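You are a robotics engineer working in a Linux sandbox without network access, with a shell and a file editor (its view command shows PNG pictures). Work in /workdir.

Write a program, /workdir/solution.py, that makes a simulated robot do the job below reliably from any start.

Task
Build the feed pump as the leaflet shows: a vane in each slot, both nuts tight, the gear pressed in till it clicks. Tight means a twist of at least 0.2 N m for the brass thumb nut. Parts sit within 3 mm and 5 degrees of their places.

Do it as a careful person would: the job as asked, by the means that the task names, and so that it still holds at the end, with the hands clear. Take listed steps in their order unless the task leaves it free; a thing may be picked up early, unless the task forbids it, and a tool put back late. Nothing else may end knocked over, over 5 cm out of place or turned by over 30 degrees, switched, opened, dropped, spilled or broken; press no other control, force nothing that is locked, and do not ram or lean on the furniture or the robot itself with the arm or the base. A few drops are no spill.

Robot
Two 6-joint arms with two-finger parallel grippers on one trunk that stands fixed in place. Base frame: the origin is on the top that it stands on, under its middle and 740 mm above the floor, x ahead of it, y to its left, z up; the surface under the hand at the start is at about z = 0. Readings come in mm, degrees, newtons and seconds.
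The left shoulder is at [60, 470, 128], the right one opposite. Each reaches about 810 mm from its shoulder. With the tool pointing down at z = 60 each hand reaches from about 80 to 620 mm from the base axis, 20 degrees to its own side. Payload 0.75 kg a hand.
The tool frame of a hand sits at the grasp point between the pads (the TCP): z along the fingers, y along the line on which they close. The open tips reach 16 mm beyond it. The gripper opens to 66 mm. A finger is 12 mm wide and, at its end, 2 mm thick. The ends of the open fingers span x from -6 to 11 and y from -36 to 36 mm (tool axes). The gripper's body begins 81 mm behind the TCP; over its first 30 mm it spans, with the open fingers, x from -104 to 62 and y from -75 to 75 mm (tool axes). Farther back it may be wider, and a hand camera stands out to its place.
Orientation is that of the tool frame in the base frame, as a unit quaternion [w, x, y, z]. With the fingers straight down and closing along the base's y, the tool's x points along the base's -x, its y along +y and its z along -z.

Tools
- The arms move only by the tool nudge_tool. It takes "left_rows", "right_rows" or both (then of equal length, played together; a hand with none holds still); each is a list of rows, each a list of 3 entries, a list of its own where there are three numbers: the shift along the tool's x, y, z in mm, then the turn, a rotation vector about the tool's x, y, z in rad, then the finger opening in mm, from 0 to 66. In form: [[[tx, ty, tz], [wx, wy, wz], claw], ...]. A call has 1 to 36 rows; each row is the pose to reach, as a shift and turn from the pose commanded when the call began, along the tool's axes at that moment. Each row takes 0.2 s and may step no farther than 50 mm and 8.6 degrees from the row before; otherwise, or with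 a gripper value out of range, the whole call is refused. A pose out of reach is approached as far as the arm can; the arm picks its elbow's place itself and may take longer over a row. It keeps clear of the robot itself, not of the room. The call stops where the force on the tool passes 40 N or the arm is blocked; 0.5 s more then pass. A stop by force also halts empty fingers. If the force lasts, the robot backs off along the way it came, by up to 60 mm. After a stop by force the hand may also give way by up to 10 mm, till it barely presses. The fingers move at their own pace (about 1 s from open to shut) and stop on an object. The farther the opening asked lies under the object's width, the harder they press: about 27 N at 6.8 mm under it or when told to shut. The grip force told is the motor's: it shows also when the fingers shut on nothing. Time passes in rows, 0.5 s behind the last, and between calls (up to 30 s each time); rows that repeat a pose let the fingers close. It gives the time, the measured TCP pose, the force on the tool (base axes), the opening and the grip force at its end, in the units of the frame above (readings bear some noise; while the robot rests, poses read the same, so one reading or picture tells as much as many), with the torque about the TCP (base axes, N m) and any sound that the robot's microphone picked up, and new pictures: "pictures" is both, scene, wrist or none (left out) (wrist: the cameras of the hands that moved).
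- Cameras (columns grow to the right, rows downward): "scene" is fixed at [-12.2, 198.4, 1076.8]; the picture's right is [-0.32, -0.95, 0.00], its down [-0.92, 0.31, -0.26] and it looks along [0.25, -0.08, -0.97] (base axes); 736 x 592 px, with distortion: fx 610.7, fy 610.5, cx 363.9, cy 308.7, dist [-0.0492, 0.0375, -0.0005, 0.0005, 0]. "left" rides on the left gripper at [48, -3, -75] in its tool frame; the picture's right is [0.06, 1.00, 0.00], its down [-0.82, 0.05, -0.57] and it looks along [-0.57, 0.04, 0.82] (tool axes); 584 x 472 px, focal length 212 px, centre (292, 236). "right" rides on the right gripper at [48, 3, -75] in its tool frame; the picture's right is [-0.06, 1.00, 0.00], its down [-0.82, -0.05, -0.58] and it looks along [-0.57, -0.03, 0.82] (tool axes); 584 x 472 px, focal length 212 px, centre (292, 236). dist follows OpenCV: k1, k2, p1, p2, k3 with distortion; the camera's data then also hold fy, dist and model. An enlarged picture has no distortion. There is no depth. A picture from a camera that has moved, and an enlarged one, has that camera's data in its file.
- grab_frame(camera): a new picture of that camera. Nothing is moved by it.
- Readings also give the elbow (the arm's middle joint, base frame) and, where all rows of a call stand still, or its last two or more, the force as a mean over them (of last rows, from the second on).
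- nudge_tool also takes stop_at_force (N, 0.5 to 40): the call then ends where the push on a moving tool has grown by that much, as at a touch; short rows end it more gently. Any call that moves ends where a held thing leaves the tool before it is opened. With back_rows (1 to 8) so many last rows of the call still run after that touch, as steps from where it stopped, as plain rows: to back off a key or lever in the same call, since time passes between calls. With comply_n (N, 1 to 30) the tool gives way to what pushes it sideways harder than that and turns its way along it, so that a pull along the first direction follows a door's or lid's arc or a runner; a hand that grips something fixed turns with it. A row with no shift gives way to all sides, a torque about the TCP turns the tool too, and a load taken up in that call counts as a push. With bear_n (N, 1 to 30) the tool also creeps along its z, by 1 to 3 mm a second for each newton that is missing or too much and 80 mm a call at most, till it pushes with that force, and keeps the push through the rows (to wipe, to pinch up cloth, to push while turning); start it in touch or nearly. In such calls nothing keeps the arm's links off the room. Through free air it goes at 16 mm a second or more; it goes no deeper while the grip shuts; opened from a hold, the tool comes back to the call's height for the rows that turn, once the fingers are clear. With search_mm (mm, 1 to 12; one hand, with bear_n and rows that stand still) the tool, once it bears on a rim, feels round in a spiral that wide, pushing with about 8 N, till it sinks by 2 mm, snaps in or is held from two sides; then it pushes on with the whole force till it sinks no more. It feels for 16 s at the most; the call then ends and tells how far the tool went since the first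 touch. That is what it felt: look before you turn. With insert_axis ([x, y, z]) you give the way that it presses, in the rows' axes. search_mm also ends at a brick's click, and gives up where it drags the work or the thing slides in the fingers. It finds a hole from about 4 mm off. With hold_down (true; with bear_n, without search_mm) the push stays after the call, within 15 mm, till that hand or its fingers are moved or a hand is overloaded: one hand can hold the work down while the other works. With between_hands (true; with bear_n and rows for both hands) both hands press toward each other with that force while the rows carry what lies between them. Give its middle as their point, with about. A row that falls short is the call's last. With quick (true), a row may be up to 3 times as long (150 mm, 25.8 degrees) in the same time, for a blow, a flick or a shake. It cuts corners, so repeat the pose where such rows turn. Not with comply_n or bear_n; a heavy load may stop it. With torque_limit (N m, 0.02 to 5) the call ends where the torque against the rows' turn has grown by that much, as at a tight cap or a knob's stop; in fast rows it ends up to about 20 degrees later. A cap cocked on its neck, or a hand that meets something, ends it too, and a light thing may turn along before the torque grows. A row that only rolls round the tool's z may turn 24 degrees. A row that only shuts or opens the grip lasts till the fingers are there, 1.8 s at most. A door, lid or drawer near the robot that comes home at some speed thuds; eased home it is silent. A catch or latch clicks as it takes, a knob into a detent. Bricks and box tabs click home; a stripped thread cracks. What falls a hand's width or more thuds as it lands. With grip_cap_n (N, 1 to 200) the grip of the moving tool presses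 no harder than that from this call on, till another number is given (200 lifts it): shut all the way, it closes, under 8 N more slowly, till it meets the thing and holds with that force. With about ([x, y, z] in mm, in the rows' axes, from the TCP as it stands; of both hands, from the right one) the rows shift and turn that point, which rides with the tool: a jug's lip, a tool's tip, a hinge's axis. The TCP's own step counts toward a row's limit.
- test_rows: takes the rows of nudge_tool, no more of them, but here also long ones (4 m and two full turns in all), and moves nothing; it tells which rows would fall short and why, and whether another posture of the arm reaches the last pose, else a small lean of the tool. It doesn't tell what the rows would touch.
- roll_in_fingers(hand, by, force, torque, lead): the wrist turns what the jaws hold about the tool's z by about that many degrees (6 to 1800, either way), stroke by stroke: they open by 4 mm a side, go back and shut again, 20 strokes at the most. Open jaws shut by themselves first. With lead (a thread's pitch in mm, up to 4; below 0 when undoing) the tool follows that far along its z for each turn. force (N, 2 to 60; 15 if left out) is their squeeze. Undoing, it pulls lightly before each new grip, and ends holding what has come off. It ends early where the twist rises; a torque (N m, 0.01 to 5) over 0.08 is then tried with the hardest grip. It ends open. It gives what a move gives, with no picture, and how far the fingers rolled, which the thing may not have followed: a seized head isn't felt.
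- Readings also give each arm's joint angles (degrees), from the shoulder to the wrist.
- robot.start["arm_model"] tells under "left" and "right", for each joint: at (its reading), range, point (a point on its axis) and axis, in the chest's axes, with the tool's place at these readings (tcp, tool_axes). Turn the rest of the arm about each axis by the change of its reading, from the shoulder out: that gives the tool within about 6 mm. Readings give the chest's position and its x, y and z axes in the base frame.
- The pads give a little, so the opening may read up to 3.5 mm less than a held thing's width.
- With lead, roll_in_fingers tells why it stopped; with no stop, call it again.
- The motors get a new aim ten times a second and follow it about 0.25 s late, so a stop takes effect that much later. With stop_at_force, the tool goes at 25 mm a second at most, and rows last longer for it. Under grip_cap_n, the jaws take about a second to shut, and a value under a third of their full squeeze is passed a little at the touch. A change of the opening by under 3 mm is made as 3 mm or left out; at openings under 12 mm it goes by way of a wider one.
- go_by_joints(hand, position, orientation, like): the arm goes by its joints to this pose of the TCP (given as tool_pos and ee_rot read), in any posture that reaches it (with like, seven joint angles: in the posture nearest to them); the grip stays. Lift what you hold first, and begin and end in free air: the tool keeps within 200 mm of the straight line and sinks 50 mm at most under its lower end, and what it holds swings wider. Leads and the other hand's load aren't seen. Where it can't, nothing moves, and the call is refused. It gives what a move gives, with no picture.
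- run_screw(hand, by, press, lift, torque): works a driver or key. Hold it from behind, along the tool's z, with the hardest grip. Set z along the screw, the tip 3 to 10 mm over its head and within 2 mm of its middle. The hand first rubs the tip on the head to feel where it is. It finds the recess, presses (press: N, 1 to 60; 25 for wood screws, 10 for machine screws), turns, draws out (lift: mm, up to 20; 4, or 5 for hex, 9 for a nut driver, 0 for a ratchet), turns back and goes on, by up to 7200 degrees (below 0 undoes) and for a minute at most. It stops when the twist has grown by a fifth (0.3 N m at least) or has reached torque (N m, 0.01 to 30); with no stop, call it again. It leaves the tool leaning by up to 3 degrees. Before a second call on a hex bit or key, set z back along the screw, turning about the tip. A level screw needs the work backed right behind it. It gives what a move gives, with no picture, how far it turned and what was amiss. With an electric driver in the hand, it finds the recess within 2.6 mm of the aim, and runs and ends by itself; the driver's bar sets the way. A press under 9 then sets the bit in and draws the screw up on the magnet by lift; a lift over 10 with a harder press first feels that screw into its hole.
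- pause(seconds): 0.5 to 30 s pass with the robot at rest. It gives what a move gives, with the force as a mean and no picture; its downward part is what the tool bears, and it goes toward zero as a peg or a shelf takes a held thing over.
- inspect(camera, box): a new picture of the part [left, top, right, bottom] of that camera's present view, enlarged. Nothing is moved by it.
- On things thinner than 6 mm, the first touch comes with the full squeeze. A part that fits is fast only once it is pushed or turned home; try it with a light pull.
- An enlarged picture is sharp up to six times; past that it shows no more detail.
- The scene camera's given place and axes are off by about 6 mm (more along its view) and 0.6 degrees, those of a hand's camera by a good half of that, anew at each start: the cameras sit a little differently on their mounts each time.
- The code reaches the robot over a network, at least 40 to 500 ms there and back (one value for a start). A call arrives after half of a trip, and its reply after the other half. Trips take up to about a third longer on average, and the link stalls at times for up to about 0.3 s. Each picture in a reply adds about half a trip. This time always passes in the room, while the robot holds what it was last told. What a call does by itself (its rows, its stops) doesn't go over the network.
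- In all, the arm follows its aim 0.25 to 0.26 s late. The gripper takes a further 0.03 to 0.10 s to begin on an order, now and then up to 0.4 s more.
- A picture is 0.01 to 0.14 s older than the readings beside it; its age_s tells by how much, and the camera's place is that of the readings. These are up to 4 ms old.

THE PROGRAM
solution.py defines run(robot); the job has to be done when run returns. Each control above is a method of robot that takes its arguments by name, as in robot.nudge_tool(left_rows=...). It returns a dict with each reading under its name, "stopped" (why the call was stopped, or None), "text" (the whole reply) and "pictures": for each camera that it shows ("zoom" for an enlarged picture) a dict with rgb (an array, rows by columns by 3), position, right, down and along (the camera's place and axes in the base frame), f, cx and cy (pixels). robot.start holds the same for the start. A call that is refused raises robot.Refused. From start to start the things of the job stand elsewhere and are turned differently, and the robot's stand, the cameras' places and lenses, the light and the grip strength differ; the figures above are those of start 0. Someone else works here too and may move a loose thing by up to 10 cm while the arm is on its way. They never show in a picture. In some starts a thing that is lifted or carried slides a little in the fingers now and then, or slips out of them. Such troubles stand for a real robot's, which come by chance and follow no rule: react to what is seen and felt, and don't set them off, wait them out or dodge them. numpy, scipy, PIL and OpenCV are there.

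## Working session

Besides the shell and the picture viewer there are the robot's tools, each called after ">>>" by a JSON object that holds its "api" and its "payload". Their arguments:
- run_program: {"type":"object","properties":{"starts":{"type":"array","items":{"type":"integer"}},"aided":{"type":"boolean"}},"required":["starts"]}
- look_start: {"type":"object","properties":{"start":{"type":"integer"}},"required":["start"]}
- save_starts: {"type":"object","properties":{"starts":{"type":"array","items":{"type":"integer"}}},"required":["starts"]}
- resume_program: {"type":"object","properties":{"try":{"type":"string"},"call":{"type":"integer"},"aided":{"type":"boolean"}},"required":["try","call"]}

Start 0 reads:
t: 0.0
left_tool_pos: [302.4, 185.4, 261.3]
left_ee_rot: [-0.003, 0.001, 1.0, 0.004]
left_ft_force: [0.6, 0.7, 0.1]
left_wrist_torque: [0.03, 0.01, -0.02]
left_gripper_width: 66.0
left_grasp_force: 0.0
left_joint angles: [49.6, 3.6, 0.0, 79.2, 0.0, 97.7, 49.5]
left_elbow: [110.9, 410.0, 424.0]
right_tool_pos: [340.4, -97.6, 221.1]
right_ee_rot: [-0.003, -0.001, 1.0, -0.006]
right_ft_force: [-1.0, -0.2, -0.4]
right_wrist_torque: [0.01, -0.03, 0.02]
right_gripper_width: 66.0
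right_grasp_force: 0.0
right_joint angles: [53.0, 22.8, 0.0, 59.6, 0.0, 98.3, 52.9]
right_elbow: [163.0, -333.0, 380.9]
chest position: [-0.1, -0.0, 128.0]
chest axes: [[1.0, 0.0004, 0.0], [-0.0004, 1.0, 0.0], [0.0, 0.0, 1.0]]
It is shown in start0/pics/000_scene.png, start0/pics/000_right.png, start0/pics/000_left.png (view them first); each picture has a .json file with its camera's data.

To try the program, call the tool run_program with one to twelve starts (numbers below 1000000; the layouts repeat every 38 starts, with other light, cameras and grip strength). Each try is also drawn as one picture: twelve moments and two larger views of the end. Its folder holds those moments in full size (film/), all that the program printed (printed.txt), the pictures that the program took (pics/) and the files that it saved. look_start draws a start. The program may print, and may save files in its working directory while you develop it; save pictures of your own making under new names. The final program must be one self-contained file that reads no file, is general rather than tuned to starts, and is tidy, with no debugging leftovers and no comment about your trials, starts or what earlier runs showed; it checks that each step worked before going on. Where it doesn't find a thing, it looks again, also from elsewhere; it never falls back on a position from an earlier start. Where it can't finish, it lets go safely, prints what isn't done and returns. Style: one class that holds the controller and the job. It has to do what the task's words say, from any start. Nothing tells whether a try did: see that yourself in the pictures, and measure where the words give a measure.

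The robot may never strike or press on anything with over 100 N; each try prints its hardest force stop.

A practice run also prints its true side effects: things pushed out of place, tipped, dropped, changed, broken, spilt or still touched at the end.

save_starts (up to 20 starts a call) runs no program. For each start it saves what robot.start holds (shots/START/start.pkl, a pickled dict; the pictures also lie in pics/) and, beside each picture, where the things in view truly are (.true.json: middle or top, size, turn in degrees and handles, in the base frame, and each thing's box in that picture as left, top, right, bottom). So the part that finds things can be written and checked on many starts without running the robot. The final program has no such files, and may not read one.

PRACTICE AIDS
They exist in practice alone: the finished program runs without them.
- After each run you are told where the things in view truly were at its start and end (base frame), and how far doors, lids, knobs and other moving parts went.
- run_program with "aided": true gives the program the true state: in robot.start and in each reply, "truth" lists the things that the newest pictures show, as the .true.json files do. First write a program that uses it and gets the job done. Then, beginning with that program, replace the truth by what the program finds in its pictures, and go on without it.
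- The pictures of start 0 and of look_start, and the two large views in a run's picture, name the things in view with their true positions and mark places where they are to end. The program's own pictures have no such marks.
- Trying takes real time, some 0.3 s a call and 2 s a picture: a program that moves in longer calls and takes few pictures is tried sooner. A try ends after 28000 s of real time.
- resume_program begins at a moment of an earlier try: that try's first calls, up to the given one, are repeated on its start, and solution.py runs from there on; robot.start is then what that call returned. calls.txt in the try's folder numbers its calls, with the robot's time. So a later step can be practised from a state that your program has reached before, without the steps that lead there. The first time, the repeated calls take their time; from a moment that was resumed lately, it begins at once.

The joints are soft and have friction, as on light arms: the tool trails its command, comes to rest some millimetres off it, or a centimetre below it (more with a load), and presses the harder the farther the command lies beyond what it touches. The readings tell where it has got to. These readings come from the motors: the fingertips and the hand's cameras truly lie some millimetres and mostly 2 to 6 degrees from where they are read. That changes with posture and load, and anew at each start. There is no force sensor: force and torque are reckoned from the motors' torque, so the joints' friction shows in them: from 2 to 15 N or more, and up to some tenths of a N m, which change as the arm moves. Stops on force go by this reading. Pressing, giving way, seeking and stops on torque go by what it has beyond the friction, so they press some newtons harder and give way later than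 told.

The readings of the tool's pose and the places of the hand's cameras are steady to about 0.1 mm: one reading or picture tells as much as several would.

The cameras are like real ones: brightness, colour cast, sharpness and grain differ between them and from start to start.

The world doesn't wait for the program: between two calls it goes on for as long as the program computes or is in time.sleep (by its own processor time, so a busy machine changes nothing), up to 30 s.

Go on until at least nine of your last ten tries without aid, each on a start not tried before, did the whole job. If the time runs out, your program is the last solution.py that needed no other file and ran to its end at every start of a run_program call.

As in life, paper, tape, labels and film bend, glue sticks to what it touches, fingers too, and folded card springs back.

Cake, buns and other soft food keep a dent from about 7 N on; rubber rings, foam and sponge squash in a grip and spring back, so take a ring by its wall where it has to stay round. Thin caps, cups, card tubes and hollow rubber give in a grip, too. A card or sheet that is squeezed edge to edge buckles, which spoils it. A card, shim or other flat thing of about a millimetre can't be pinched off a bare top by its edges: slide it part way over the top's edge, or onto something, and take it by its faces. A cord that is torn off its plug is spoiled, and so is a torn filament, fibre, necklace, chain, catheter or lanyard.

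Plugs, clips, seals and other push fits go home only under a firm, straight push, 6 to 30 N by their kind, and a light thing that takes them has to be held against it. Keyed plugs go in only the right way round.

```bash
cd /workdir; ls -laR . | head -50; cat start0/pics/*.json; nproc; free -g; python3 -V; pip list 2>/dev/null
```

```text
.:
total 16
drwxr-xr-x  4 agent agent 4096 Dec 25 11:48 .
drwxr-xr-x 22 root  root  4096 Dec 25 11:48 ..
drwxr-xr-x  2 agent agent 4096 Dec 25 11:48 pics
drwxr-xr-x  3 agent agent 4096 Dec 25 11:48 start0

./pics:
total 8
drwxr-xr-x 2 agent agent 4096 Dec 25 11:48 .
drwxr-xr-x 4 agent agent 4096 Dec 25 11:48 ..

./start0:
total 12
drwxr-xr-x 3 agent agent 4096 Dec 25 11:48 .
drwxr-xr-x 4 agent agent 4096 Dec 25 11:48 ..
drwxr-xr-x 2 agent agent 4096 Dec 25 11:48 pics

./start0/pics:
total 1284
drwxr-xr-x 2 agent agent   4096 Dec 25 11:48 .
drwxr-xr-x 3 agent agent   4096 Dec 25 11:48 ..
-rw-r--r-- 1 agent agent    194 Jan  1  1970 000_left.json
-rw-r--r-- 1 agent agent 352690 Jan  1  1970 000_left.png
-rw-r--r-- 1 agent agent    195 Jan  1  1970 000_right.json
-rw-r--r-- 1 agent agent 371913 Jan  1  1970 000_right.png
-rw-r--r-- 1 agent agent    275 Jan  1  1970 000_scene.json
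-rw-r--r-- 1 agent agent 565131 Jan  1  1970 000_scene.png
{"position": [254.9, 181.0, 335.8], "right": [-0.057, 0.9983, 0.0069], "down": [0.8194, 0.0428, 0.5717], "along": [0.5705, 0.0383, -0.8204], "f": 212.5, "cx": 292.0, "cy": 236.0, "age_s": 0.043}{"position": [292.7, -94.0, 295.6], "right": [0.06, 0.9981, -0.0121], "down": [0.8198, -0.0423, 0.5711], "along": [0.5695, -0.0441, -0.8208], "f": 212.5, "cx": 292.0, "cy": 236.0, "age_s": 0.052}{"position": [-12.2, 198.4, 1076.8], "right": [-0.3166, -0.9486, 0.0], "down": [-0.9163, 0.3058, -0.2586], "along": [0.2453, -0.0819, -0.966], "f": 610.7, "cx": 363.9, "cy": 308.7, "fy": 610.5, "dist": [-0.0492, 0.0375, -0.0005, 0.0005, 0], "model": "radial", "age_s": 0.032}2
               total        used        free      shared  buff/cache   available
Mem:               3           0           3           0           0           3
Swap:              0           0           0
Python 3.13.15
```

View /workdir/start0/pics/000_scene.png

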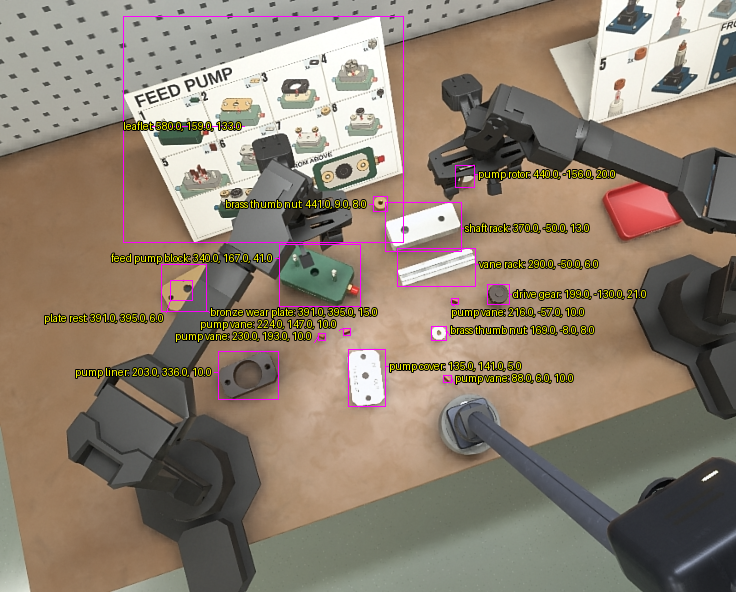

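View /workdir/start0/pics/000_right.png

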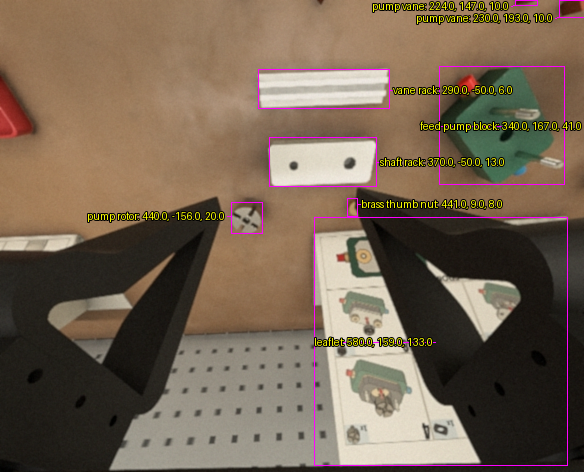

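View /workdir/start0/pics/000_left.png

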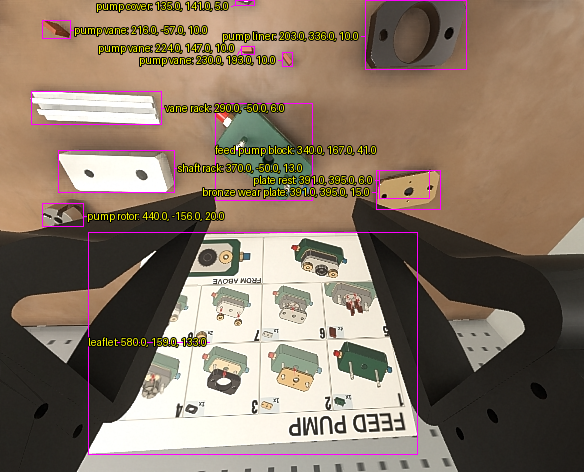

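>>> {"api": "save_starts", "payload": {"starts": [0,1,2,3,4,5,6,7,8,9,10,11,12,13,14,15,16,17,18,19]}}

```text
shots/0: start.pkl, pics/000_scene.true.json, pics/000_right.true.json, pics/000_left.true.json
shots/1: start.pkl, pics/000_scene.true.json, pics/000_right.true.json, pics/000_left.true.json
shots/2: start.pkl, pics/000_scene.true.json, pics/000_right.true.json, pics/000_left.true.json
shots/3: start.pkl, pics/000_scene.true.json, pics/000_right.true.json, pics/000_left.true.json
shots/4: start.pkl, pics/000_scene.true.json, pics/000_right.true.json, pics/000_left.true.json
shots/5: start.pkl, pics/000_scene.true.json, pics/000_right.true.json, pics/000_left.true.json
shots/6: start.pkl, pics/000_scene.true.json, pics/000_right.true.json, pics/000_left.true.json
shots/7: start.pkl, pics/000_scene.true.json, pics/000_right.true.json, pics/000_left.true.json
shots/8: start.pkl, pics/000_scene.true.json, pics/000_right.true.json, pics/000_left.true.json
shots/9: start.pkl, pics/000_scene.true.json, pics/000_right.true.json, pics/000_left.true.json
shots/10: start.pkl, pics/000_scene.true.json, pics/000_right.true.json, pics/000_left.true.json
shots/11: start.pkl, pics/000_scene.true.json, pics/000_right.true.json, pics/000_left.true.json
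shots/12: start.pkl, pics/000_scene.true.json, pics/000_right.true.json, pics/000_left.true.json
shots/13: start.pkl, pics/000_scene.true.json, pics/000_right.true.json, pics/000_left.true.json
shots/14: start.pkl, pics/000_scene.true.json, pics/000_right.true.json, pics/000_left.true.json
shots/15: start.pkl, pics/000_scene.true.json, pics/000_right.true.json, pics/000_left.true.json
shots/16: start.pkl, pics/000_scene.true.json, pics/000_right.true.json, pics/000_left.true.json
shots/17: start.pkl, pics/000_scene.true.json, pics/000_right.true.json, pics/000_left.true.json
shots/18: start.pkl, pics/000_scene.true.json, pics/000_right.true.json, pics/000_left.true.json
shots/19: start.pkl, pics/000_scene.true.json, pics/000_right.true.json, pics/000_left.true.json
```

>>> {"api": "look_start", "payload": {"start": 1}}

```text
t: 0.0
left_tool_pos: [280.8, 215.9, 312.0]
left_ee_rot: [-0.003, 0.0, 1.0, 0.003]
left_ft_force: [0.6, 1.0, 0.7]
left_wrist_torque: [-0.01, 0.0, 0.01]
left_gripper_width: 65.9
left_grasp_force: 0.2
left_joint angles: [49.0, -1.7, 0.0, 75.8, 0.1, 106.5, 48.9]
left_elbow: [93.0, 432.1, 430.0]
right_tool_pos: [339.9, -99.8, 250.6]
right_ee_rot: [-0.004, -0.001, 1.0, -0.006]
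right_ft_force: [-0.8, -0.5, 0.3]
right_wrist_torque: [0.01, -0.04, -0.02]
right_gripper_width: 65.9
right_grasp_force: 0.1
right_joint angles: [52.9, 23.8, 0.0, 52.4, 0.0, 104.7, 52.8]
right_elbow: [166.1, -329.8, 379.0]
chest position: [-0.2, 0.1, 127.9]
chest axes: [[1.0, 0.0004, 0.0], [-0.0004, 1.0, 0.0], [0.0, 0.0, 1.0]]
pictures: runs/002_start1/pics/000_scene.png, runs/002_start1/pics/000_right.png, runs/002_start1/pics/000_left.png
```

View /workdir/runs/002_start1/pics/000_scene.png

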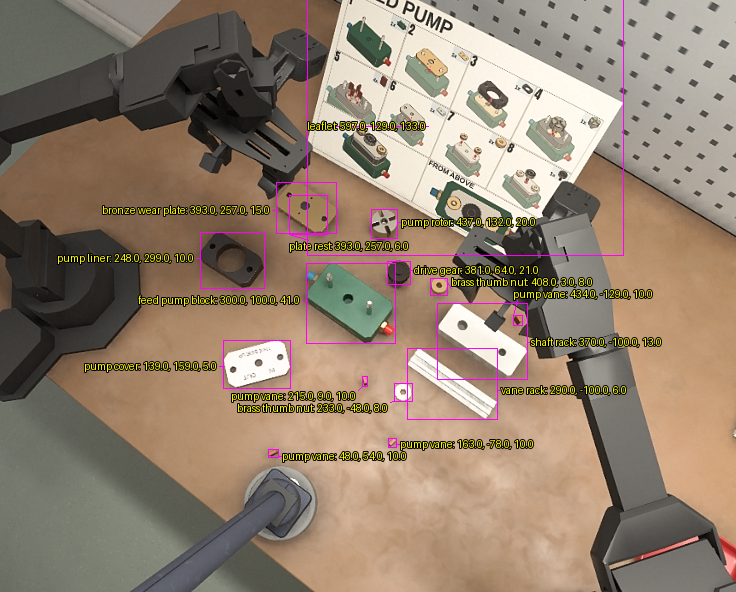

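```bash
cd /workdir; cat > show_layouts.py <<'E'
import json,pickle,numpy as np,cv2,glob
ims=[]
for s in range(20):
    d=pickle.load(open(f'shots/{s}/start.pkl','rb'))
    T={}
    t=json.load(open(f'shots/{s}/pics/000_scene.true.json'))['things']
    print('--',s,'cam',d['pictures']['scene']['position'],d['pictures']['scene']['along'],d['pictures']['scene']['f'],d['pictures']['left']['f'], 'L',d['left_tool_pos'],'R',d['right_tool_pos'], d['chest position'])
    print('   '+'; '.join(f"{x['name'].split()[-1]} {int(x['centre'][0])},{int(x['centre'][1])},{int(x['centre'][2])} y{int(x['yaw'])}"+(f" t{x['tilt']}" if x['tilt'] else '') for x in t))
    ims.append(d['pictures']['scene']['rgb'][...,::-1])
for k in range(0,20,4):
    m=np.vstack([np.hstack(ims[k:k+2]),np.hstack(ims[k+2:k+4])])
    cv2.imwrite(f'/tmp/lay{k//4}.png',m)
E
python3 show_layouts.py
```

```text
-- 0 cam [ -12.2  198.4 1076.8] [ 0.2453 -0.0819 -0.966 ] 610.7 212.5 L [302.4, 185.4, 261.3] R [340.4, -97.6, 221.1] [-0.1, -0.0, 128.0]
   block 340,167,41 y-131; plate 391,395,15 y-77; liner 203,336,10 y-86; rotor 440,-156,20 y142; vane 216,-57,10 y-131; vane 224,147,10 y92; vane 88,6,10 y-150; vane 230,193,10 y45; cover 135,141,5 y168; nut 169,-8,8 y-122; nut 441,9,8 y-14; gear 199,-130,21 y156; rack 370,-50,13 y-90; rack 290,-50,6 y-90; leaflet 580,159,133 y-88; rest 391,395,6 y-77
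-- 1 cam [ 63.3 -98.3 941.1] [ 0.2487  0.1894 -0.9499] 623.1 212.5 L [280.8, 215.9, 312.0] R [339.9, -99.8, 250.6] [-0.2, 0.1, 127.9]
   block 300,100,41 y-90; plate 393,257,15 y-91; liner 248,299,10 y-87; rotor 437,132,20 y56; vane 434,-129,10 y-114; vane 163,-78,10 y-10; vane 215,9,10 y50; vane 48,54,10 y-28; cover 139,159,5 y141; nut 408,3,8 y-41; nut 233,-48,8 y-77; gear 381,64,21 y-170; rack 370,-100,13 y-90; rack 290,-100,6 y-90; rest 393,257,6 y-91; leaflet 597,129,133 y-86
-- 2 cam [-418.9 -511.6  651.1] [ 0.6959  0.4678 -0.5449] 767.8 212.5 L [325.5, 140.1, 244.0] R [323.6, -143.9, 222.4] [0.1, 0.1, 128.0]
   block 254,116,41 y-92; plate 351,233,15 y-86; liner 282,-58,10 y-81; rotor 192,-15,20 y-53; vane 75,-221,10 y-29; vane 138,-181,10 y-154; vane 127,-90,10 y-173; vane 279,-221,3 y77 t90; cover 125,189,5 y-83; nut 196,-98,8 y173; nut 384,-167,8 y-16; gear 256,-369,21 y164; rack 320,-200,13 y-90; rack 254,-204,6 y-93; rest 351,233,6 y-86; leaflet 544,77,133 y-98
-- 3 cam [ 41.7 -24.2 990.3] [ 0.1928  0.2096 -0.9586] 662.4 212.5 L [323.6, 345.3, 291.8] R [290.2, 5.1, 220.2] [-0.0, 0.1, 128.0]
   block 250,150,41 y-90; plate 290,357,15 y-81; liner 356,125,10 y28; rotor 164,111,20 y-139; vane 137,49,10 y5; vane 110,22,10 y79; vane 347,306,10 y31; vane 102,-124,10 y134; cover 163,351,5 y118; nut 165,240,8 y-41; nut 417,-98,8 y34; gear 70,86,21 y17; rack 320,-50,13 y-90; rack 240,-50,6 y-90; rest 290,357,6 y-81; leaflet 560,203,133 y-86
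-- 4 cam [103.4 208.5 976.6] [ 0.2202 -0.0267 -0.9751] 759.0 212.5 L [300.4, 381.4, 337.7] R [290.1, 6.6, 215.1] [-0.1, -0.0, 127.9]
   block 321,263,41 y170; plate 380,401,15 y-62; liner 261,395,10 y172; rotor 425,123,20 y-117; vane 329,-97,10 y-70; vane 227,-84,10 y164; vane 461,-1,10 y-92; vane 102,224,10 y34; cover 203,133,5 y-31; nut 303,165,8 y-13; nut 343,115,8 y43; gear 402,-151,21 y-22; rack 290,0,6 y-90; rack 370,0,13 y-90; rest 380,401,6 y-62; leaflet 615,199,133 y-96
-- 5 cam [-116.6  -39.7  973.7] [ 0.4263  0.1428 -0.8932] 767.8 212.5 L [274.4, 315.8, 340.1] R [290.1, 3.1, 220.1] [-0.0, 0.0, 128.0]
   block 300,171,41 y-92; plate 411,383,15 y-110; liner 121,266,10 y131; rotor 407,179,20 y-34; vane 339,-192,10 y-140; vane 299,-105,3 y80 t90; vane 446,127,10 y58; vane 231,99,10 y-102; cover 84,156,5 y-164; nut 79,37,8 y142; nut 197,45,8 y-130; gear 187,147,21 y77; rack 260,-61,6 y-79; rack 370,-50,13 y-90; leaflet 605,92,133 y-92; rest 411,383,6 y-110
-- 6 cam [-192.4  243.4 1344.1] [ 0.3158 -0.2222 -0.9224] 767.8 212.5 L [349.2, 62.9, 244.7] R [365.5, -204.5, 223.1] [-0.1, 0.0, 128.0]
   block 295,111,41 y180; plate 454,214,15 y-99; liner 79,106,10 y78; rotor 268,-325,20 y71; vane 420,52,10 y-75; vane 285,23,10 y19; vane 47,-131,10 y-98; vane 161,-81,10 y98; cover 244,243,5 y-93; nut 326,-2,8 y-144; nut 119,-59,8 y123; gear 469,105,21 y169; rack 370,-150,13 y-90; rack 290,-150,6 y-90; rest 454,214,6 y-99; leaflet 624,36,133 y-91
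-- 7 cam [-137.9   78.6 1396.5] [ 0.2376 -0.0374 -0.9707] 767.8 212.5 L [340.6, 98.1, 221.9] R [317.3, -157.8, 278.4] [-0.0, -0.2, 127.8]
   block 190,48,41 y177; plate 372,298,15 y-117; liner 260,158,10 y1; rotor 159,-123,20 y41; vane 422,-134,10 y67; vane 432,22,10 y-62; vane 114,-199,10 y-37; vane 315,-26,10 y-92; cover 247,337,5 y43; nut 118,173,8 y58; nut 433,-259,8 y-14; gear 227,-139,21 y71; rack 370,-150,13 y-90; rack 290,-150,6 y-90; leaflet 589,43,133 y-95; rest 372,298,6 y-117
-- 8 cam [  65.7 -125.1 1015.8] [ 0.1992  0.1272 -0.9717] 685.9 212.5 L [327.8, 134.3, 221.1] R [306.8, -178.1, 259.1] [-0.0, -0.1, 128.1]
   block 317,-42,41 y-91; plate 425,56,15 y-89; liner 282,161,10 y118; rotor 176,17,20 y180; vane 244,-42,10 y143; vane 141,-320,10 y147; vane 191,-58,10 y-146; vane 220,-192,10 y18; cover 122,214,5 y-154; nut 119,74,8 y-148; nut 383,-152,8 y-89; gear 320,-380,21 y23; rest 425,56,6 y-89; rack 290,-250,6 y-90; rack 370,-250,13 y-90; leaflet 614,-121,133 y-97
-- 9 cam [-309.8 -362.6  992.1] [ 0.5521  0.378  -0.7432] 543.1 212.5 L [376.7, 412.4, 259.3] R [395.8, -469.6, 204.7] [-0.1, 0.3, 128.0]
   block 258,495,41 y38; plate 411,447,15 y-64; liner 62,280,10 y79; rotor 416,-63,20 y26; vane 310,222,10 y-90; vane 225,-87,10 y-120; vane 407,203,10 y-54; vane 198,144,10 y-9; cover 216,289,5 y51; nut 66,77,8 y138; nut 390,353,8 y-38; gear 459,61,21 y-56; leaflet 569,-550,133 y-90; tray 275,-365,13 y-90; rest 411,447,6 y-64; leaflet 615,329,133 y-98
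-- 10 cam [ -34.1 -229.4 1009.3] [ 0.2748  0.2765 -0.9209] 740.5 212.5 L [284.1, 59.5, 265.8] R [323.8, -143.2, 222.6] [0.1, 0.0, 128.1]
   block 287,-30,41 y106; plate 402,172,15 y-91; liner 295,170,10 y-67; rotor 126,-33,20 y148; vane 422,-230,10 y6; vane 399,-57,10 y156; vane 206,-134,10 y146; vane 164,-270,10 y-82; cover 67,182,5 y-26; nut 203,116,8 y-18; nut 281,-415,8 y-19; gear 417,52,21 y69; rack 370,-250,13 y-90; rack 290,-250,6 y-90; rest 402,172,6 y-91; leaflet 603,-47,133 y-103
-- 11 cam [ -33.  -512.   820.9] [ 0.3072  0.5693 -0.7625] 687.0 212.5 L [328.7, 132.5, 221.3] R [333.2, -120.2, 221.5] [0.0, 0.0, 127.9]
   block 319,36,41 y-81; plate 304,255,15 y-109; liner 152,22,10 y-68; rotor 467,-203,20 y20; vane 167,-131,10 y105; vane 437,-70,10 y52; vane 392,-27,10 y53; vane 226,-216,10 y37; cover 117,238,5 y109; nut 202,141,8 y111; nut 57,-86,8 y-130; gear 388,-327,21 y-177; rack 370,-150,13 y-90; rack 290,-150,6 y-90; rest 304,255,6 y-109; leaflet 594,58,133 y-92
-- 12 cam [-196.4  369.5  858.7] [ 0.4123 -0.4195 -0.8087] 719.6 212.5 L [362.2, 209.8, 222.1] R [283.8, -60.0, 271.8] [0.1, -0.0, 127.8]
   block 301,25,41 y-84; plate 402,268,15 y-69; liner 117,131,10 y-180; rotor 194,-187,20 y172; vane 400,-36,10 y-33; vane 421,57,10 y-145; vane 347,130,10 y-1; vane 221,20,10 y42; cover 266,314,5 y74; nut 292,225,8 y108; nut 365,-287,8 y-112; gear 442,-263,21 y179; rest 402,268,6 y-69; rack 290,-150,6 y-90; rack 370,-150,13 y-90; leaflet 588,47,133 y-85
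-- 13 cam [   8.8   15.8 1023.9] [ 0.1732 -0.0746 -0.9821] 509.9 212.5 L [365.4, 204.6, 222.9] R [341.4, -94.0, 220.9] [-0.0, -0.1, 128.0]
   block 167,220,41 y164; plate 428,87,15 y-84; liner 186,-51,10 y-23; rotor 197,-275,20 y-104; vane 272,-351,10 y92; vane 276,-85,10 y-108; vane 327,-77,10 y77; vane 380,-75,10 y101; cover 238,83,5 y-135; nut 275,-25,8 y112; nut 319,-120,8 y-142; gear 88,-75,21 y-53; rest 428,87,6 y-84; rack 370,-250,13 y-90; rack 290,-250,6 y-90; leaflet 622,-55,133 y-91
-- 14 cam [  25.3  219.9 1005.1] [ 0.1793 -0.1995 -0.9634] 587.5 212.5 L [309.4, 282.7, 289.3] R [350.2, -50.8, 220.8] [0.1, 0.2, 127.9]
   block 257,171,41 y-20; plate 414,324,15 y-85; liner 86,303,10 y55; rotor 397,163,20 y24; vane 236,-184,10 y139; vane 319,259,10 y53; vane 180,73,10 y148; vane 371,49,10 y108; cover 241,334,5 y38; nut 194,-112,8 y-154; nut 125,168,8 y-68; gear 221,21,21 y17; rack 370,-50,13 y-90; rack 290,-50,6 y-90; rest 414,324,6 y-85; leaflet 615,125,133 y-74
-- 15 cam [-103.1  449.8  849.1] [ 0.2759 -0.4911 -0.8263] 693.8 212.5 L [348.3, 232.1, 223.5] R [285.6, -51.3, 254.7] [-0.1, 0.0, 127.8]
   block 228,163,41 y-179; plate 389,231,15 y-66; liner 242,282,10 y142; rotor 96,-67,20 y57; vane 155,-40,10 y119; vane 345,51,10 y96; vane 334,-46,10 y91; vane 241,-6,10 y89; cover 96,84,5 y-83; nut 224,35,8 y-35; nut 338,-259,8 y-105; gear 444,-118,21 y-109; rest 389,231,6 y-66; rack 290,-150,6 y-90; rack 370,-150,13 y-90; leaflet 606,9,133 y-93
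-- 16 cam [  10.1  244.2 1137.6] [ 0.1571 -0.0697 -0.9851] 672.4 212.5 L [335.5, 465.0, 344.6] R [395.9, -470.3, 204.2] [0.0, -0.0, 127.9]
   block 268,207,41 y-104; plate 386,426,15 y-95; liner 419,152,10 y123; rotor 55,108,20 y100; vane 178,255,10 y18; vane 191,228,10 y85; vane 398,315,10 y-129; vane 426,3,10 y55; cover 268,419,5 y96; nut 238,-147,8 y157; nut 498,-46,8 y-44; gear 184,20,21 y142; tray 275,-415,13 y-90; leaflet 569,-600,133 y-90; rest 386,426,6 y-95; leaflet 599,258,133 y-91
-- 17 cam [-309.4 -571.6  404.4] [ 0.6151  0.7282 -0.3022] 767.8 212.5 L [335.6, 113.9, 221.6] R [334.4, -115.7, 221.8] [0.1, 0.0, 127.9]
   block 190,36,41 y103; plate 412,308,15 y-75; liner 281,281,10 y-93; rotor 290,96,20 y-53; vane 417,141,10 y-153; vane 375,128,10 y-139; vane 280,-213,10 y129; vane 418,96,10 y66; cover 124,221,5 y147; nut 328,15,8 y-3; nut 66,-58,8 y71; gear 301,175,21 y-28; rack 370,-100,13 y-90; rack 290,-100,6 y-90; rest 412,308,6 y-75; leaflet 613,182,133 y-100
-- 18 cam [-151.  -359.6 1317.9] [ 0.2828  0.2596 -0.9234] 735.4 212.5 L [351.5, 44.2, 220.3] R [293.7, -297.8, 324.3] [-0.1, 0.0, 128.0]
   block 271,39,41 y74; plate 408,199,15 y-73; liner 286,263,10 y-33; rotor 76,-163,20 y-123; vane 247,-88,10 y41; vane 388,84,10 y103; vane 361,-3,10 y104; vane 483,-33,10 y-7; cover 145,296,5 y132; nut 344,-321,8 y-51; nut 397,22,8 y10; gear 144,-138,21 y-78; rest 408,199,6 y-73; rack 370,-150,13 y-90; rack 290,-150,6 y-90; leaflet 619,118,133 y-85
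-- 19 cam [  97.9  -26.5 1062.5] [ 0.0854  0.0337 -0.9958] 489.0 212.5 L [350.9, 51.0, 220.4] R [299.9, -189.6, 303.2] [0.0, 0.1, 128.0]
   block 332,38,41 y124; plate 459,225,15 y-105; liner 288,291,10 y-117; rotor 148,-3,20 y-94; vane 442,105,10 y-72; vane 472,-73,10 y-135; vane 431,19,10 y147; cover 121,308,5 y55; nut 137,-291,8 y170; nut 261,-320,8 y21; gear 448,-127,21 y49; rack 370,-150,13 y-90; rest 459,225,6 y-105; rack 290,-150,6 y-90; leaflet 627,36,133 y-94
```

View /tmp/lay0.png

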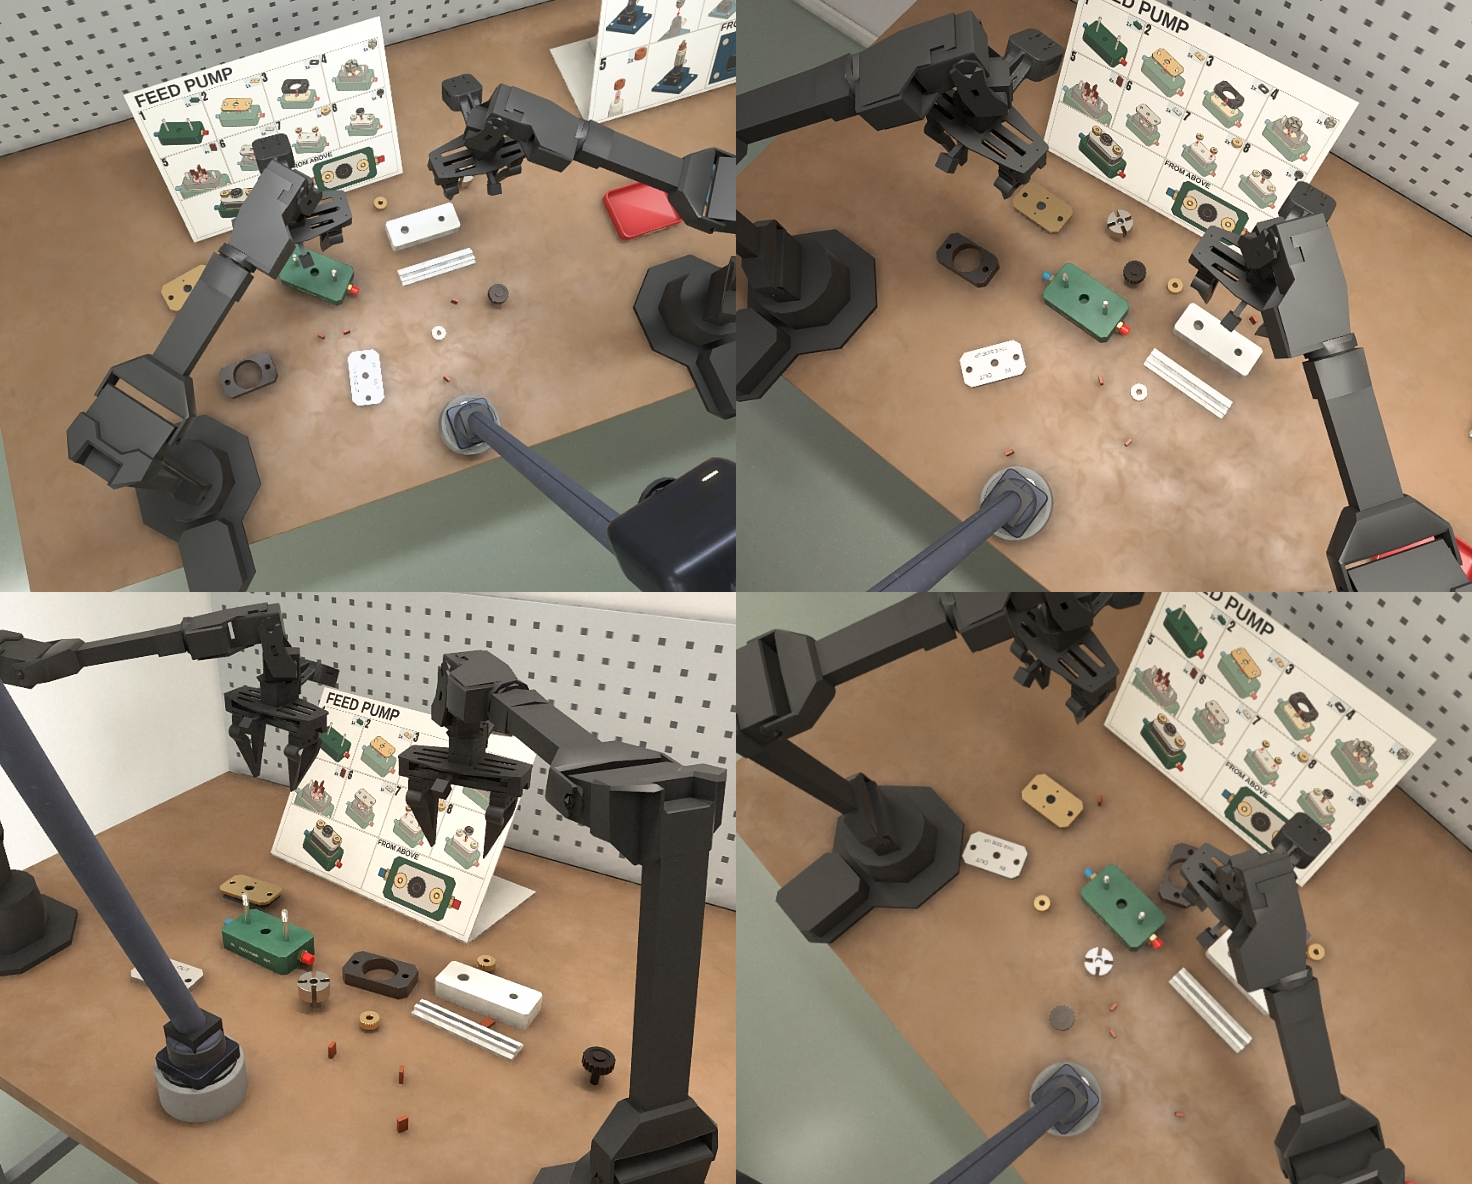

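View /tmp/lay2.png

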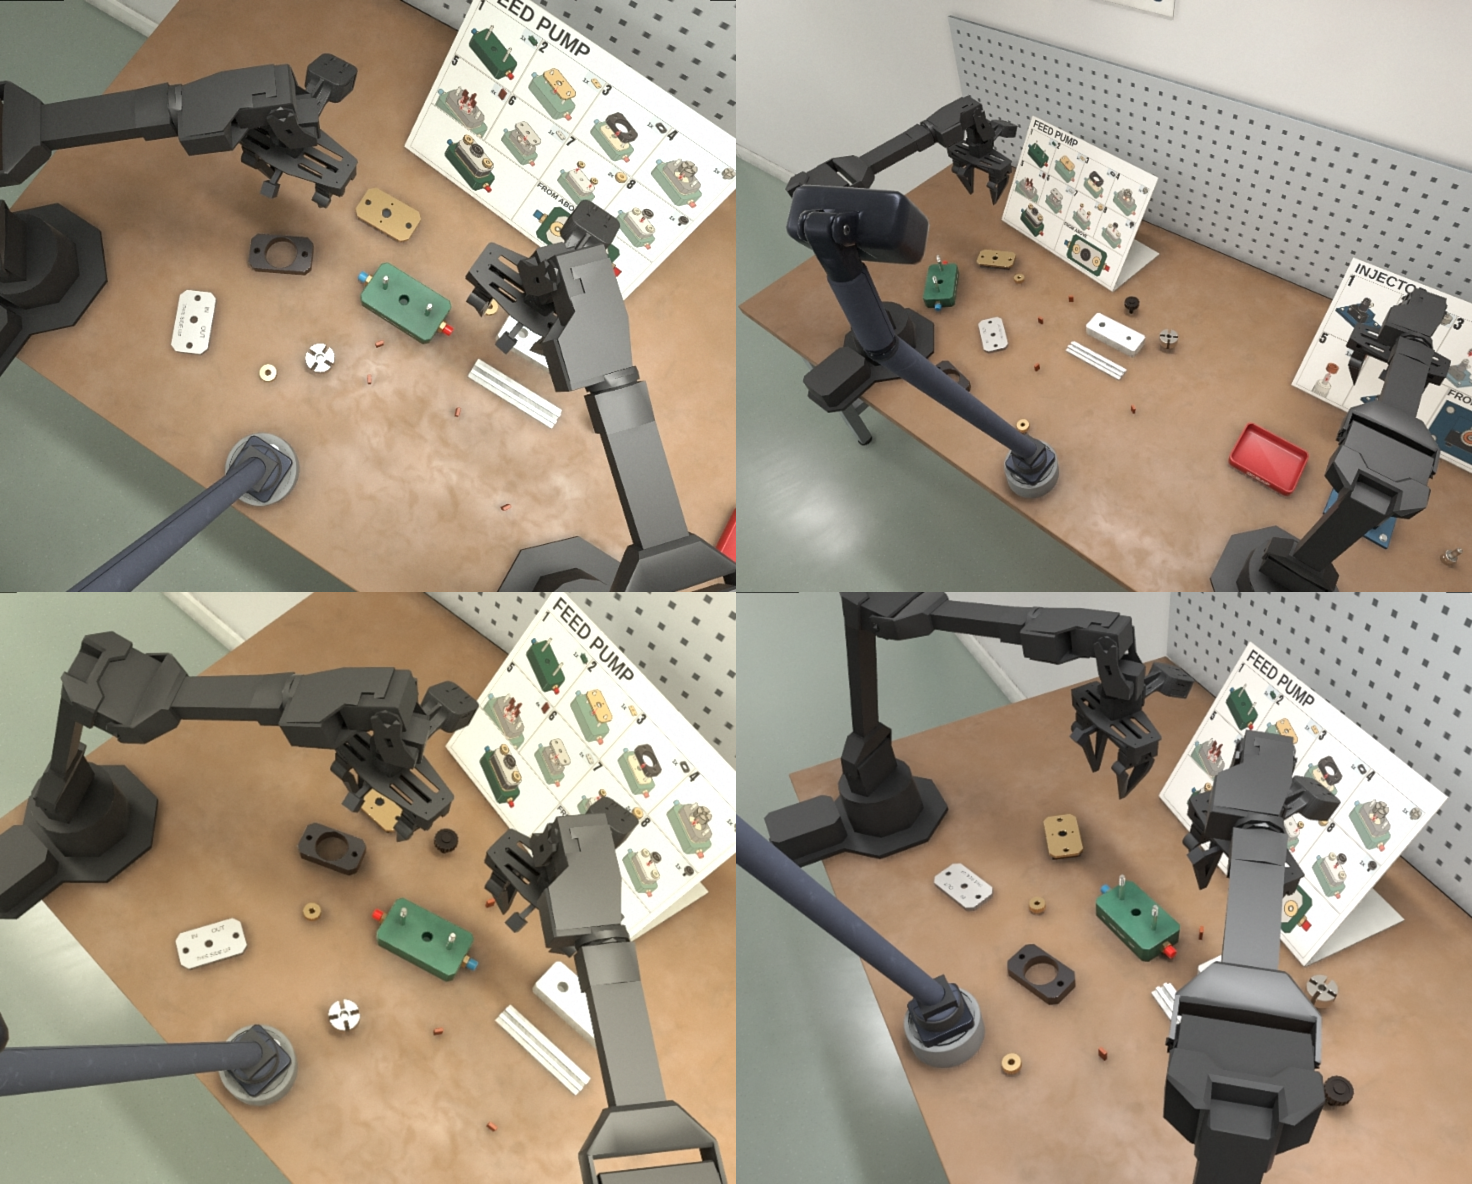

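View /tmp/lay4.png

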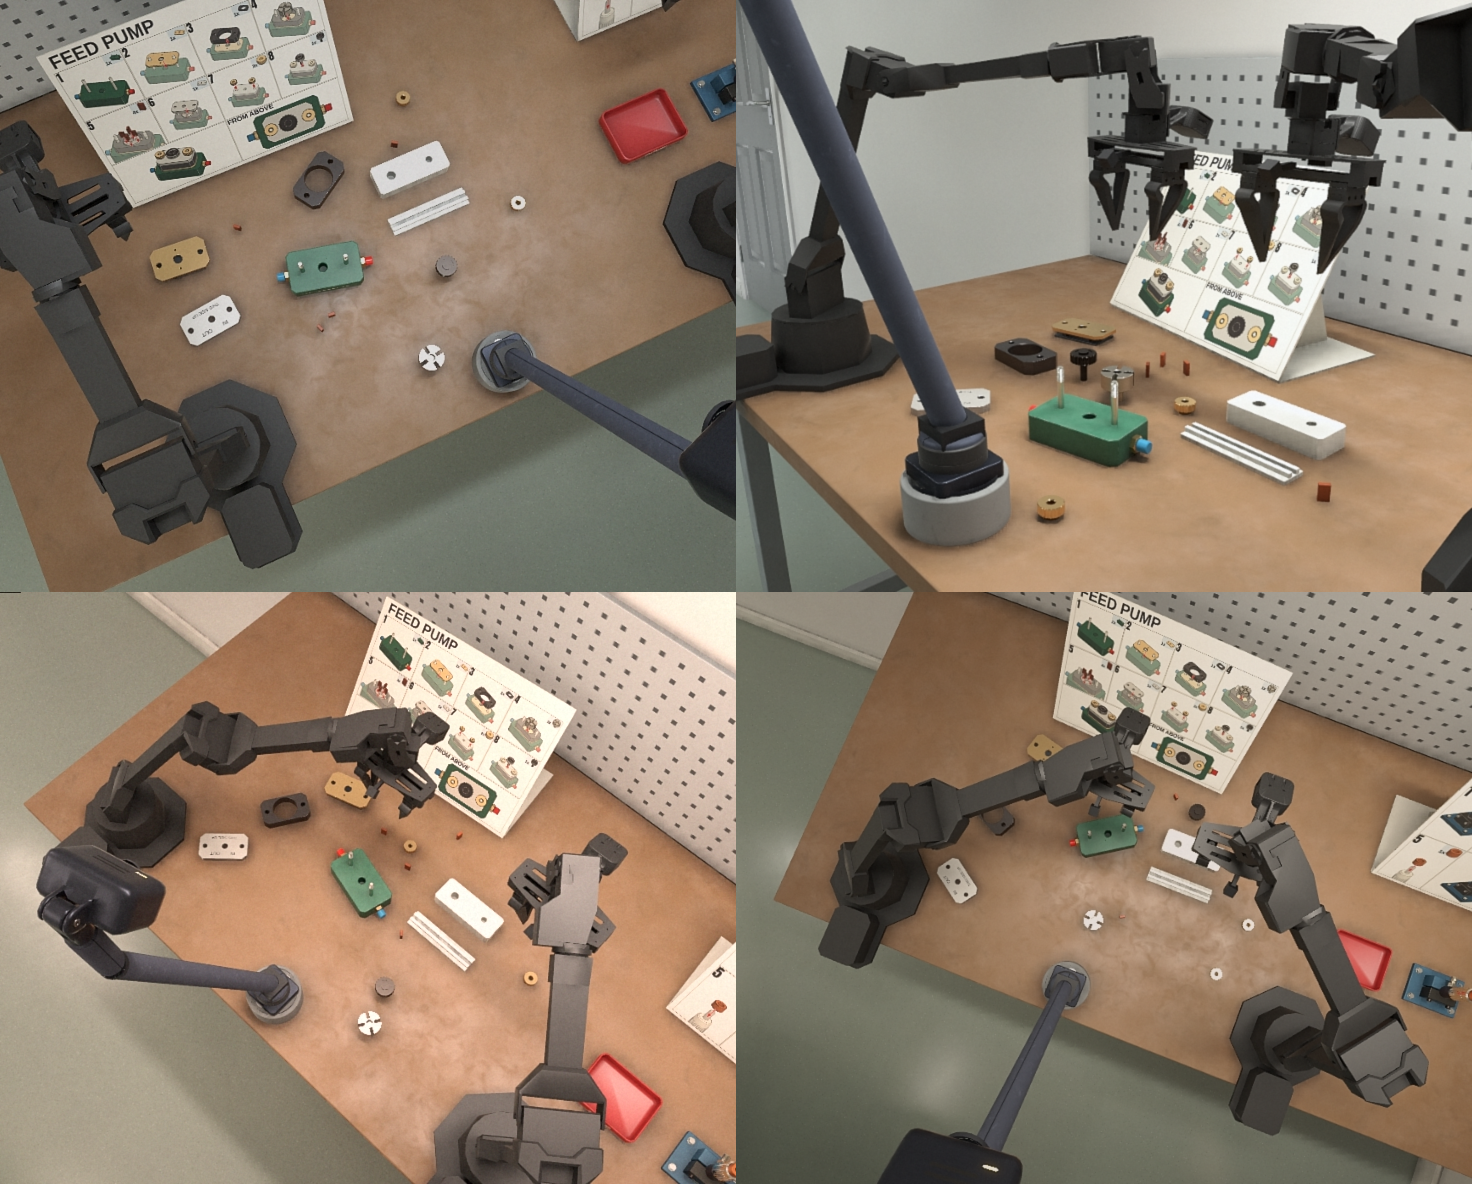

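>>> {"api": "save_starts", "payload": {"starts": [20,21,22,23,24,25,26,27,28,29,30,31,32,33,34,35,36,37]}}

```text
shots/20: start.pkl, pics/000_scene.true.json, pics/000_right.true.json, pics/000_left.true.json
shots/21: start.pkl, pics/000_scene.true.json, pics/000_right.true.json, pics/000_left.true.json
shots/22: start.pkl, pics/000_scene.true.json, pics/000_right.true.json, pics/000_left.true.json
shots/23: start.pkl, pics/000_scene.true.json, pics/000_right.true.json, pics/000_left.true.json
shots/24: start.pkl, pics/000_scene.true.json, pics/000_right.true.json, pics/000_left.true.json
shots/25: start.pkl, pics/000_scene.true.json, pics/000_right.true.json, pics/000_left.true.json
shots/26: start.pkl, pics/000_scene.true.json, pics/000_right.true.json, pics/000_left.true.json
shots/27: start.pkl, pics/000_scene.true.json, pics/000_right.true.json, pics/000_left.true.json
shots/28: start.pkl, pics/000_scene.true.json, pics/000_right.true.json, pics/000_left.true.json
shots/29: start.pkl, pics/000_scene.true.json, pics/000_right.true.json, pics/000_left.true.json
shots/30: start.pkl, pics/000_scene.true.json, pics/000_right.true.json, pics/000_left.true.json
shots/31: start.pkl, pics/000_scene.true.json, pics/000_right.true.json, pics/000_left.true.json
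shots/32: start.pkl, pics/000_scene.true.json, pics/000_right.true.json, pics/000_left.true.json
shots/33: start.pkl, pics/000_scene.true.json, pics/000_right.true.json, pics/000_left.true.json
shots/34: start.pkl, pics/000_scene.true.json, pics/000_right.true.json, pics/000_left.true.json
shots/35: start.pkl, pics/000_scene.true.json, pics/000_right.true.json, pics/000_left.true.json
shots/36: start.pkl, pics/000_scene.true.json, pics/000_right.true.json, pics/000_left.true.json
shots/37: start.pkl, pics/000_scene.true.json, pics/000_right.true.json, pics/000_left.true.json
```

```bash
cd /workdir; cat > solution.py <<'E'
import numpy as np, cv2, time
def run(robot):
    print([k for k in dir(robot) if not k.startswith('_')])
    print(robot.start.keys())
    for i,b in enumerate([[340,0,490,120],[440,30,590,150],[490,80,630,200],[310,60,460,190],[400,110,540,240]]):
        t=time.time()
        r=robot.inspect(camera='scene',box=b)
        p=r['pictures']['zoom']
        print(r['text'],time.time()-t,{k:(v if k!='rgb' else v.shape) for k,v in p.items()})
    for b in [[290,250,410,350],[190,220,280,300],[270,170,350,240],[355,195,415,250],[210,330,300,400],[380,250,460,310]]:
        r=robot.inspect(camera='scene',box=b)
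    print(r.keys())
    print(robot.start.get('truth'))
E
```

```text
(no output)
```

>>> {"api": "run_program", "payload": {"starts": [1], "aided": true}}

```text
start 1: the program ran to its end; ended at 2 s after 11 calls; force stops 0; side effects: none; picture: runs/004_start1/film.png
truly, at the start (base frame, mm): feed pump block middle [300.0, 100.0, 41.0], turned -90.0 degrees; bronze wear plate middle [393.0, 257.0, 15.0], turned -91.0 degrees; pump liner middle [248.0, 299.0, 10.0], turned -87.0 degrees; pump rotor middle [437.0, 132.0, 20.0], turned 56.0 degrees; pump vane middle [434.0, -129.0, 10.0], turned -114.0 degrees; pump vane middle [163.0, -78.0, 10.0], turned -10.0 degrees; pump vane middle [215.0, 9.0, 10.0], turned 50.0 degrees; pump vane middle [48.0, 54.0, 10.0], turned -28.0 degrees; pump cover middle [139.0, 159.0, 5.0], turned 141.0 degrees; brass thumb nut middle [408.0, 3.0, 8.0], turned -41.0 degrees; brass thumb nut middle [233.0, -48.0, 8.0], turned -77.0 degrees; drive gear middle [381.0, 64.0, 21.0], turned -170.0 degrees; shaft rack middle [370.0, -100.0, 13.0], turned -90.0 degrees; vane rack middle [290.0, -100.0, 6.0], turned -90.0 degrees; plate rest middle [393.0, 257.0, 6.0], turned -91.0 degrees; leaflet middle [597.0, 129.0, 133.0], turned -86.0 degrees
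truly, at the end (base frame, mm): feed pump block middle [300.0, 100.0, 41.0], turned -90.0 degrees; bronze wear plate middle [393.0, 257.0, 15.0], turned -91.0 degrees; pump liner middle [248.0, 299.0, 10.0], turned -87.0 degrees; pump rotor middle [437.0, 132.0, 20.0], turned 56.0 degrees; pump vane middle [434.0, -129.0, 10.0], turned -114.0 degrees; pump vane middle [163.0, -78.0, 10.0], turned -10.0 degrees; pump vane middle [215.0, 9.0, 10.0], turned 50.0 degrees; pump vane middle [48.0, 54.0, 10.0], turned -28.0 degrees; pump cover middle [139.0, 159.0, 5.0], turned 141.0 degrees; brass thumb nut middle [408.0, 3.0, 8.0], turned -41.0 degrees; brass thumb nut middle [233.0, -48.0, 8.0], turned -77.0 degrees; drive gear middle [381.0, 64.0, 21.0], turned -170.0 degrees; shaft rack middle [370.0, -100.0, 13.0], turned -90.0 degrees; vane rack middle [290.0, -100.0, 6.0], turned -90.0 degrees; plate rest middle [393.0, 257.0, 6.0], turned -91.0 degrees; leaflet middle [597.0, 129.0, 133.0], turned -86.0 degrees
 'right': array([ 0.6059, -0.7956,  0.    ]), 'down': array([-0.7557, -0.5755, -0.3127]), 'along': array([ 0.2487,  0.1894, -0.9499]), 'f': 2791.0, 'cx': -110.1, 'cy': 896.5, 'age_s': 0.048, 'rgb': (589, 736, 3)}
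dict_keys(['stopped', 'text', '9.18 times; it has an f, cx and cy of its own', 'truth', 'pictures'])
[{'name': 'feed pump block', 'centre': [300.0, 100.0, 41.0], 'size': [164.0, 72.0, 82.0], 'yaw': -90.0, 'tilt': 0, 'foot_top_z': [0.0, 82.0]}, {'name': 'bronze wear plate', 'centre': [393.0, 257.0, 15.0], 'size': [96.0, 56.0, 5.0], 'yaw': -91.0, 'tilt': 0, 'foot_top_z': [12.0, 17.0]}, {'name': 'pump liner', 'centre': [248.0, 299.0, 10.0], 'size': [96.0, 56.0, 20.0], 'yaw': -87.0, 'tilt': 0, 'foot_top_z': [0.0, 20.0]}, {'name': 'pump rotor', 'centre': [437.0, 132.0, 20.0], 'size': [42.0, 42.0, 39.0], 'yaw': 56.0, 'tilt': 0, 'foot_top_z': [0.0, 39.0]}, {'name': 'pump vane', 'centre': [434.0, -129.0, 10.0], 'size': [12.0, 5.0, 19.0], 'yaw': -114.0, 'tilt': 0, 'foot_top_z': [0.0, 19.0]}, {'name': 'pump vane', 'centre': [163.0, -78.0, 10.0], 'size': [12.0, 5.0, 19.0], 'yaw': -10.0, 'tilt': 0, 'foot_top_z': [0.0, 19.0]}, {'name': 'pump vane', 'centre': [215.0, 9.0, 10.0], 'size': [12.0, 5.0, 19.0], 'yaw': 50.0, 'tilt': 0, 'foot_top_z': [0.0, 19.0]}, {'name': 'pump vane', 'centre': [48.0, 54.0, 10.0], 'size': [12.0, 5.0, 19.0], 'yaw': -28.0, 'tilt': 0, 'foot_top_z': [0.0, 19.0]}, {'name': 'pump cover', 'centre': [139.0, 159.0, 5.0], 'size': [96.0, 56.0, 10.0], 'yaw': 141.0, 'tilt': 0, 'foot_top_z': [0.0, 10.0]}, {'name': 'brass thumb nut', 'centre': [408.0, 3.0, 8.0], 'size': [26.0, 26.0, 15.0], 'yaw': -41.0, 'tilt': 0, 'foot_top_z': [0.0, 15.0]}, {'name': 'brass thumb nut', 'centre': [233.0, -48.0, 8.0], 'size': [26.0, 26.0, 15.0], 'yaw': -77.0, 'tilt': 0, 'foot_top_z': [0.0, 15.0]}, {'name': 'drive gear', 'centre': [381.0, 64.0, 21.0], 'size': [35.0, 35.0, 42.0], 'yaw': -170.0, 'tilt': 0, 'foot_top_z': [0.0, 42.0]}, {'name': 'shaft rack', 'centre': [370.0, -100.0, 13.0], 'size':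 [132.0, 52.0, 26.0], 'yaw': -90.0, 'tilt': 0, 'foot_top_z': [0.0, 26.0]}, {'name': 'vane rack', 'centre': [290.0, -100.0, 6.0], 'size': [144.0, 32.0, 12.0], 'yaw': -90.0, 'tilt': 0, 'foot_top_z': [0.0, 12.0]}, {'name': 'plate rest', 'centre': [393.0, 257.0, 6.0], 'size': [80.0, 48.0, 12.0], 'yaw': -91.0, 'tilt': 0, 'foot_top_z': [0.0, 12.0]}, {'name': 'leaflet', 'centre': [597.0, 129.0, 133.0], 'size': [420.0, 193.0, 265.0], 'yaw': -86.0, 'tilt': 0, 'foot_top_z': [0.0, 265.0]}]
```

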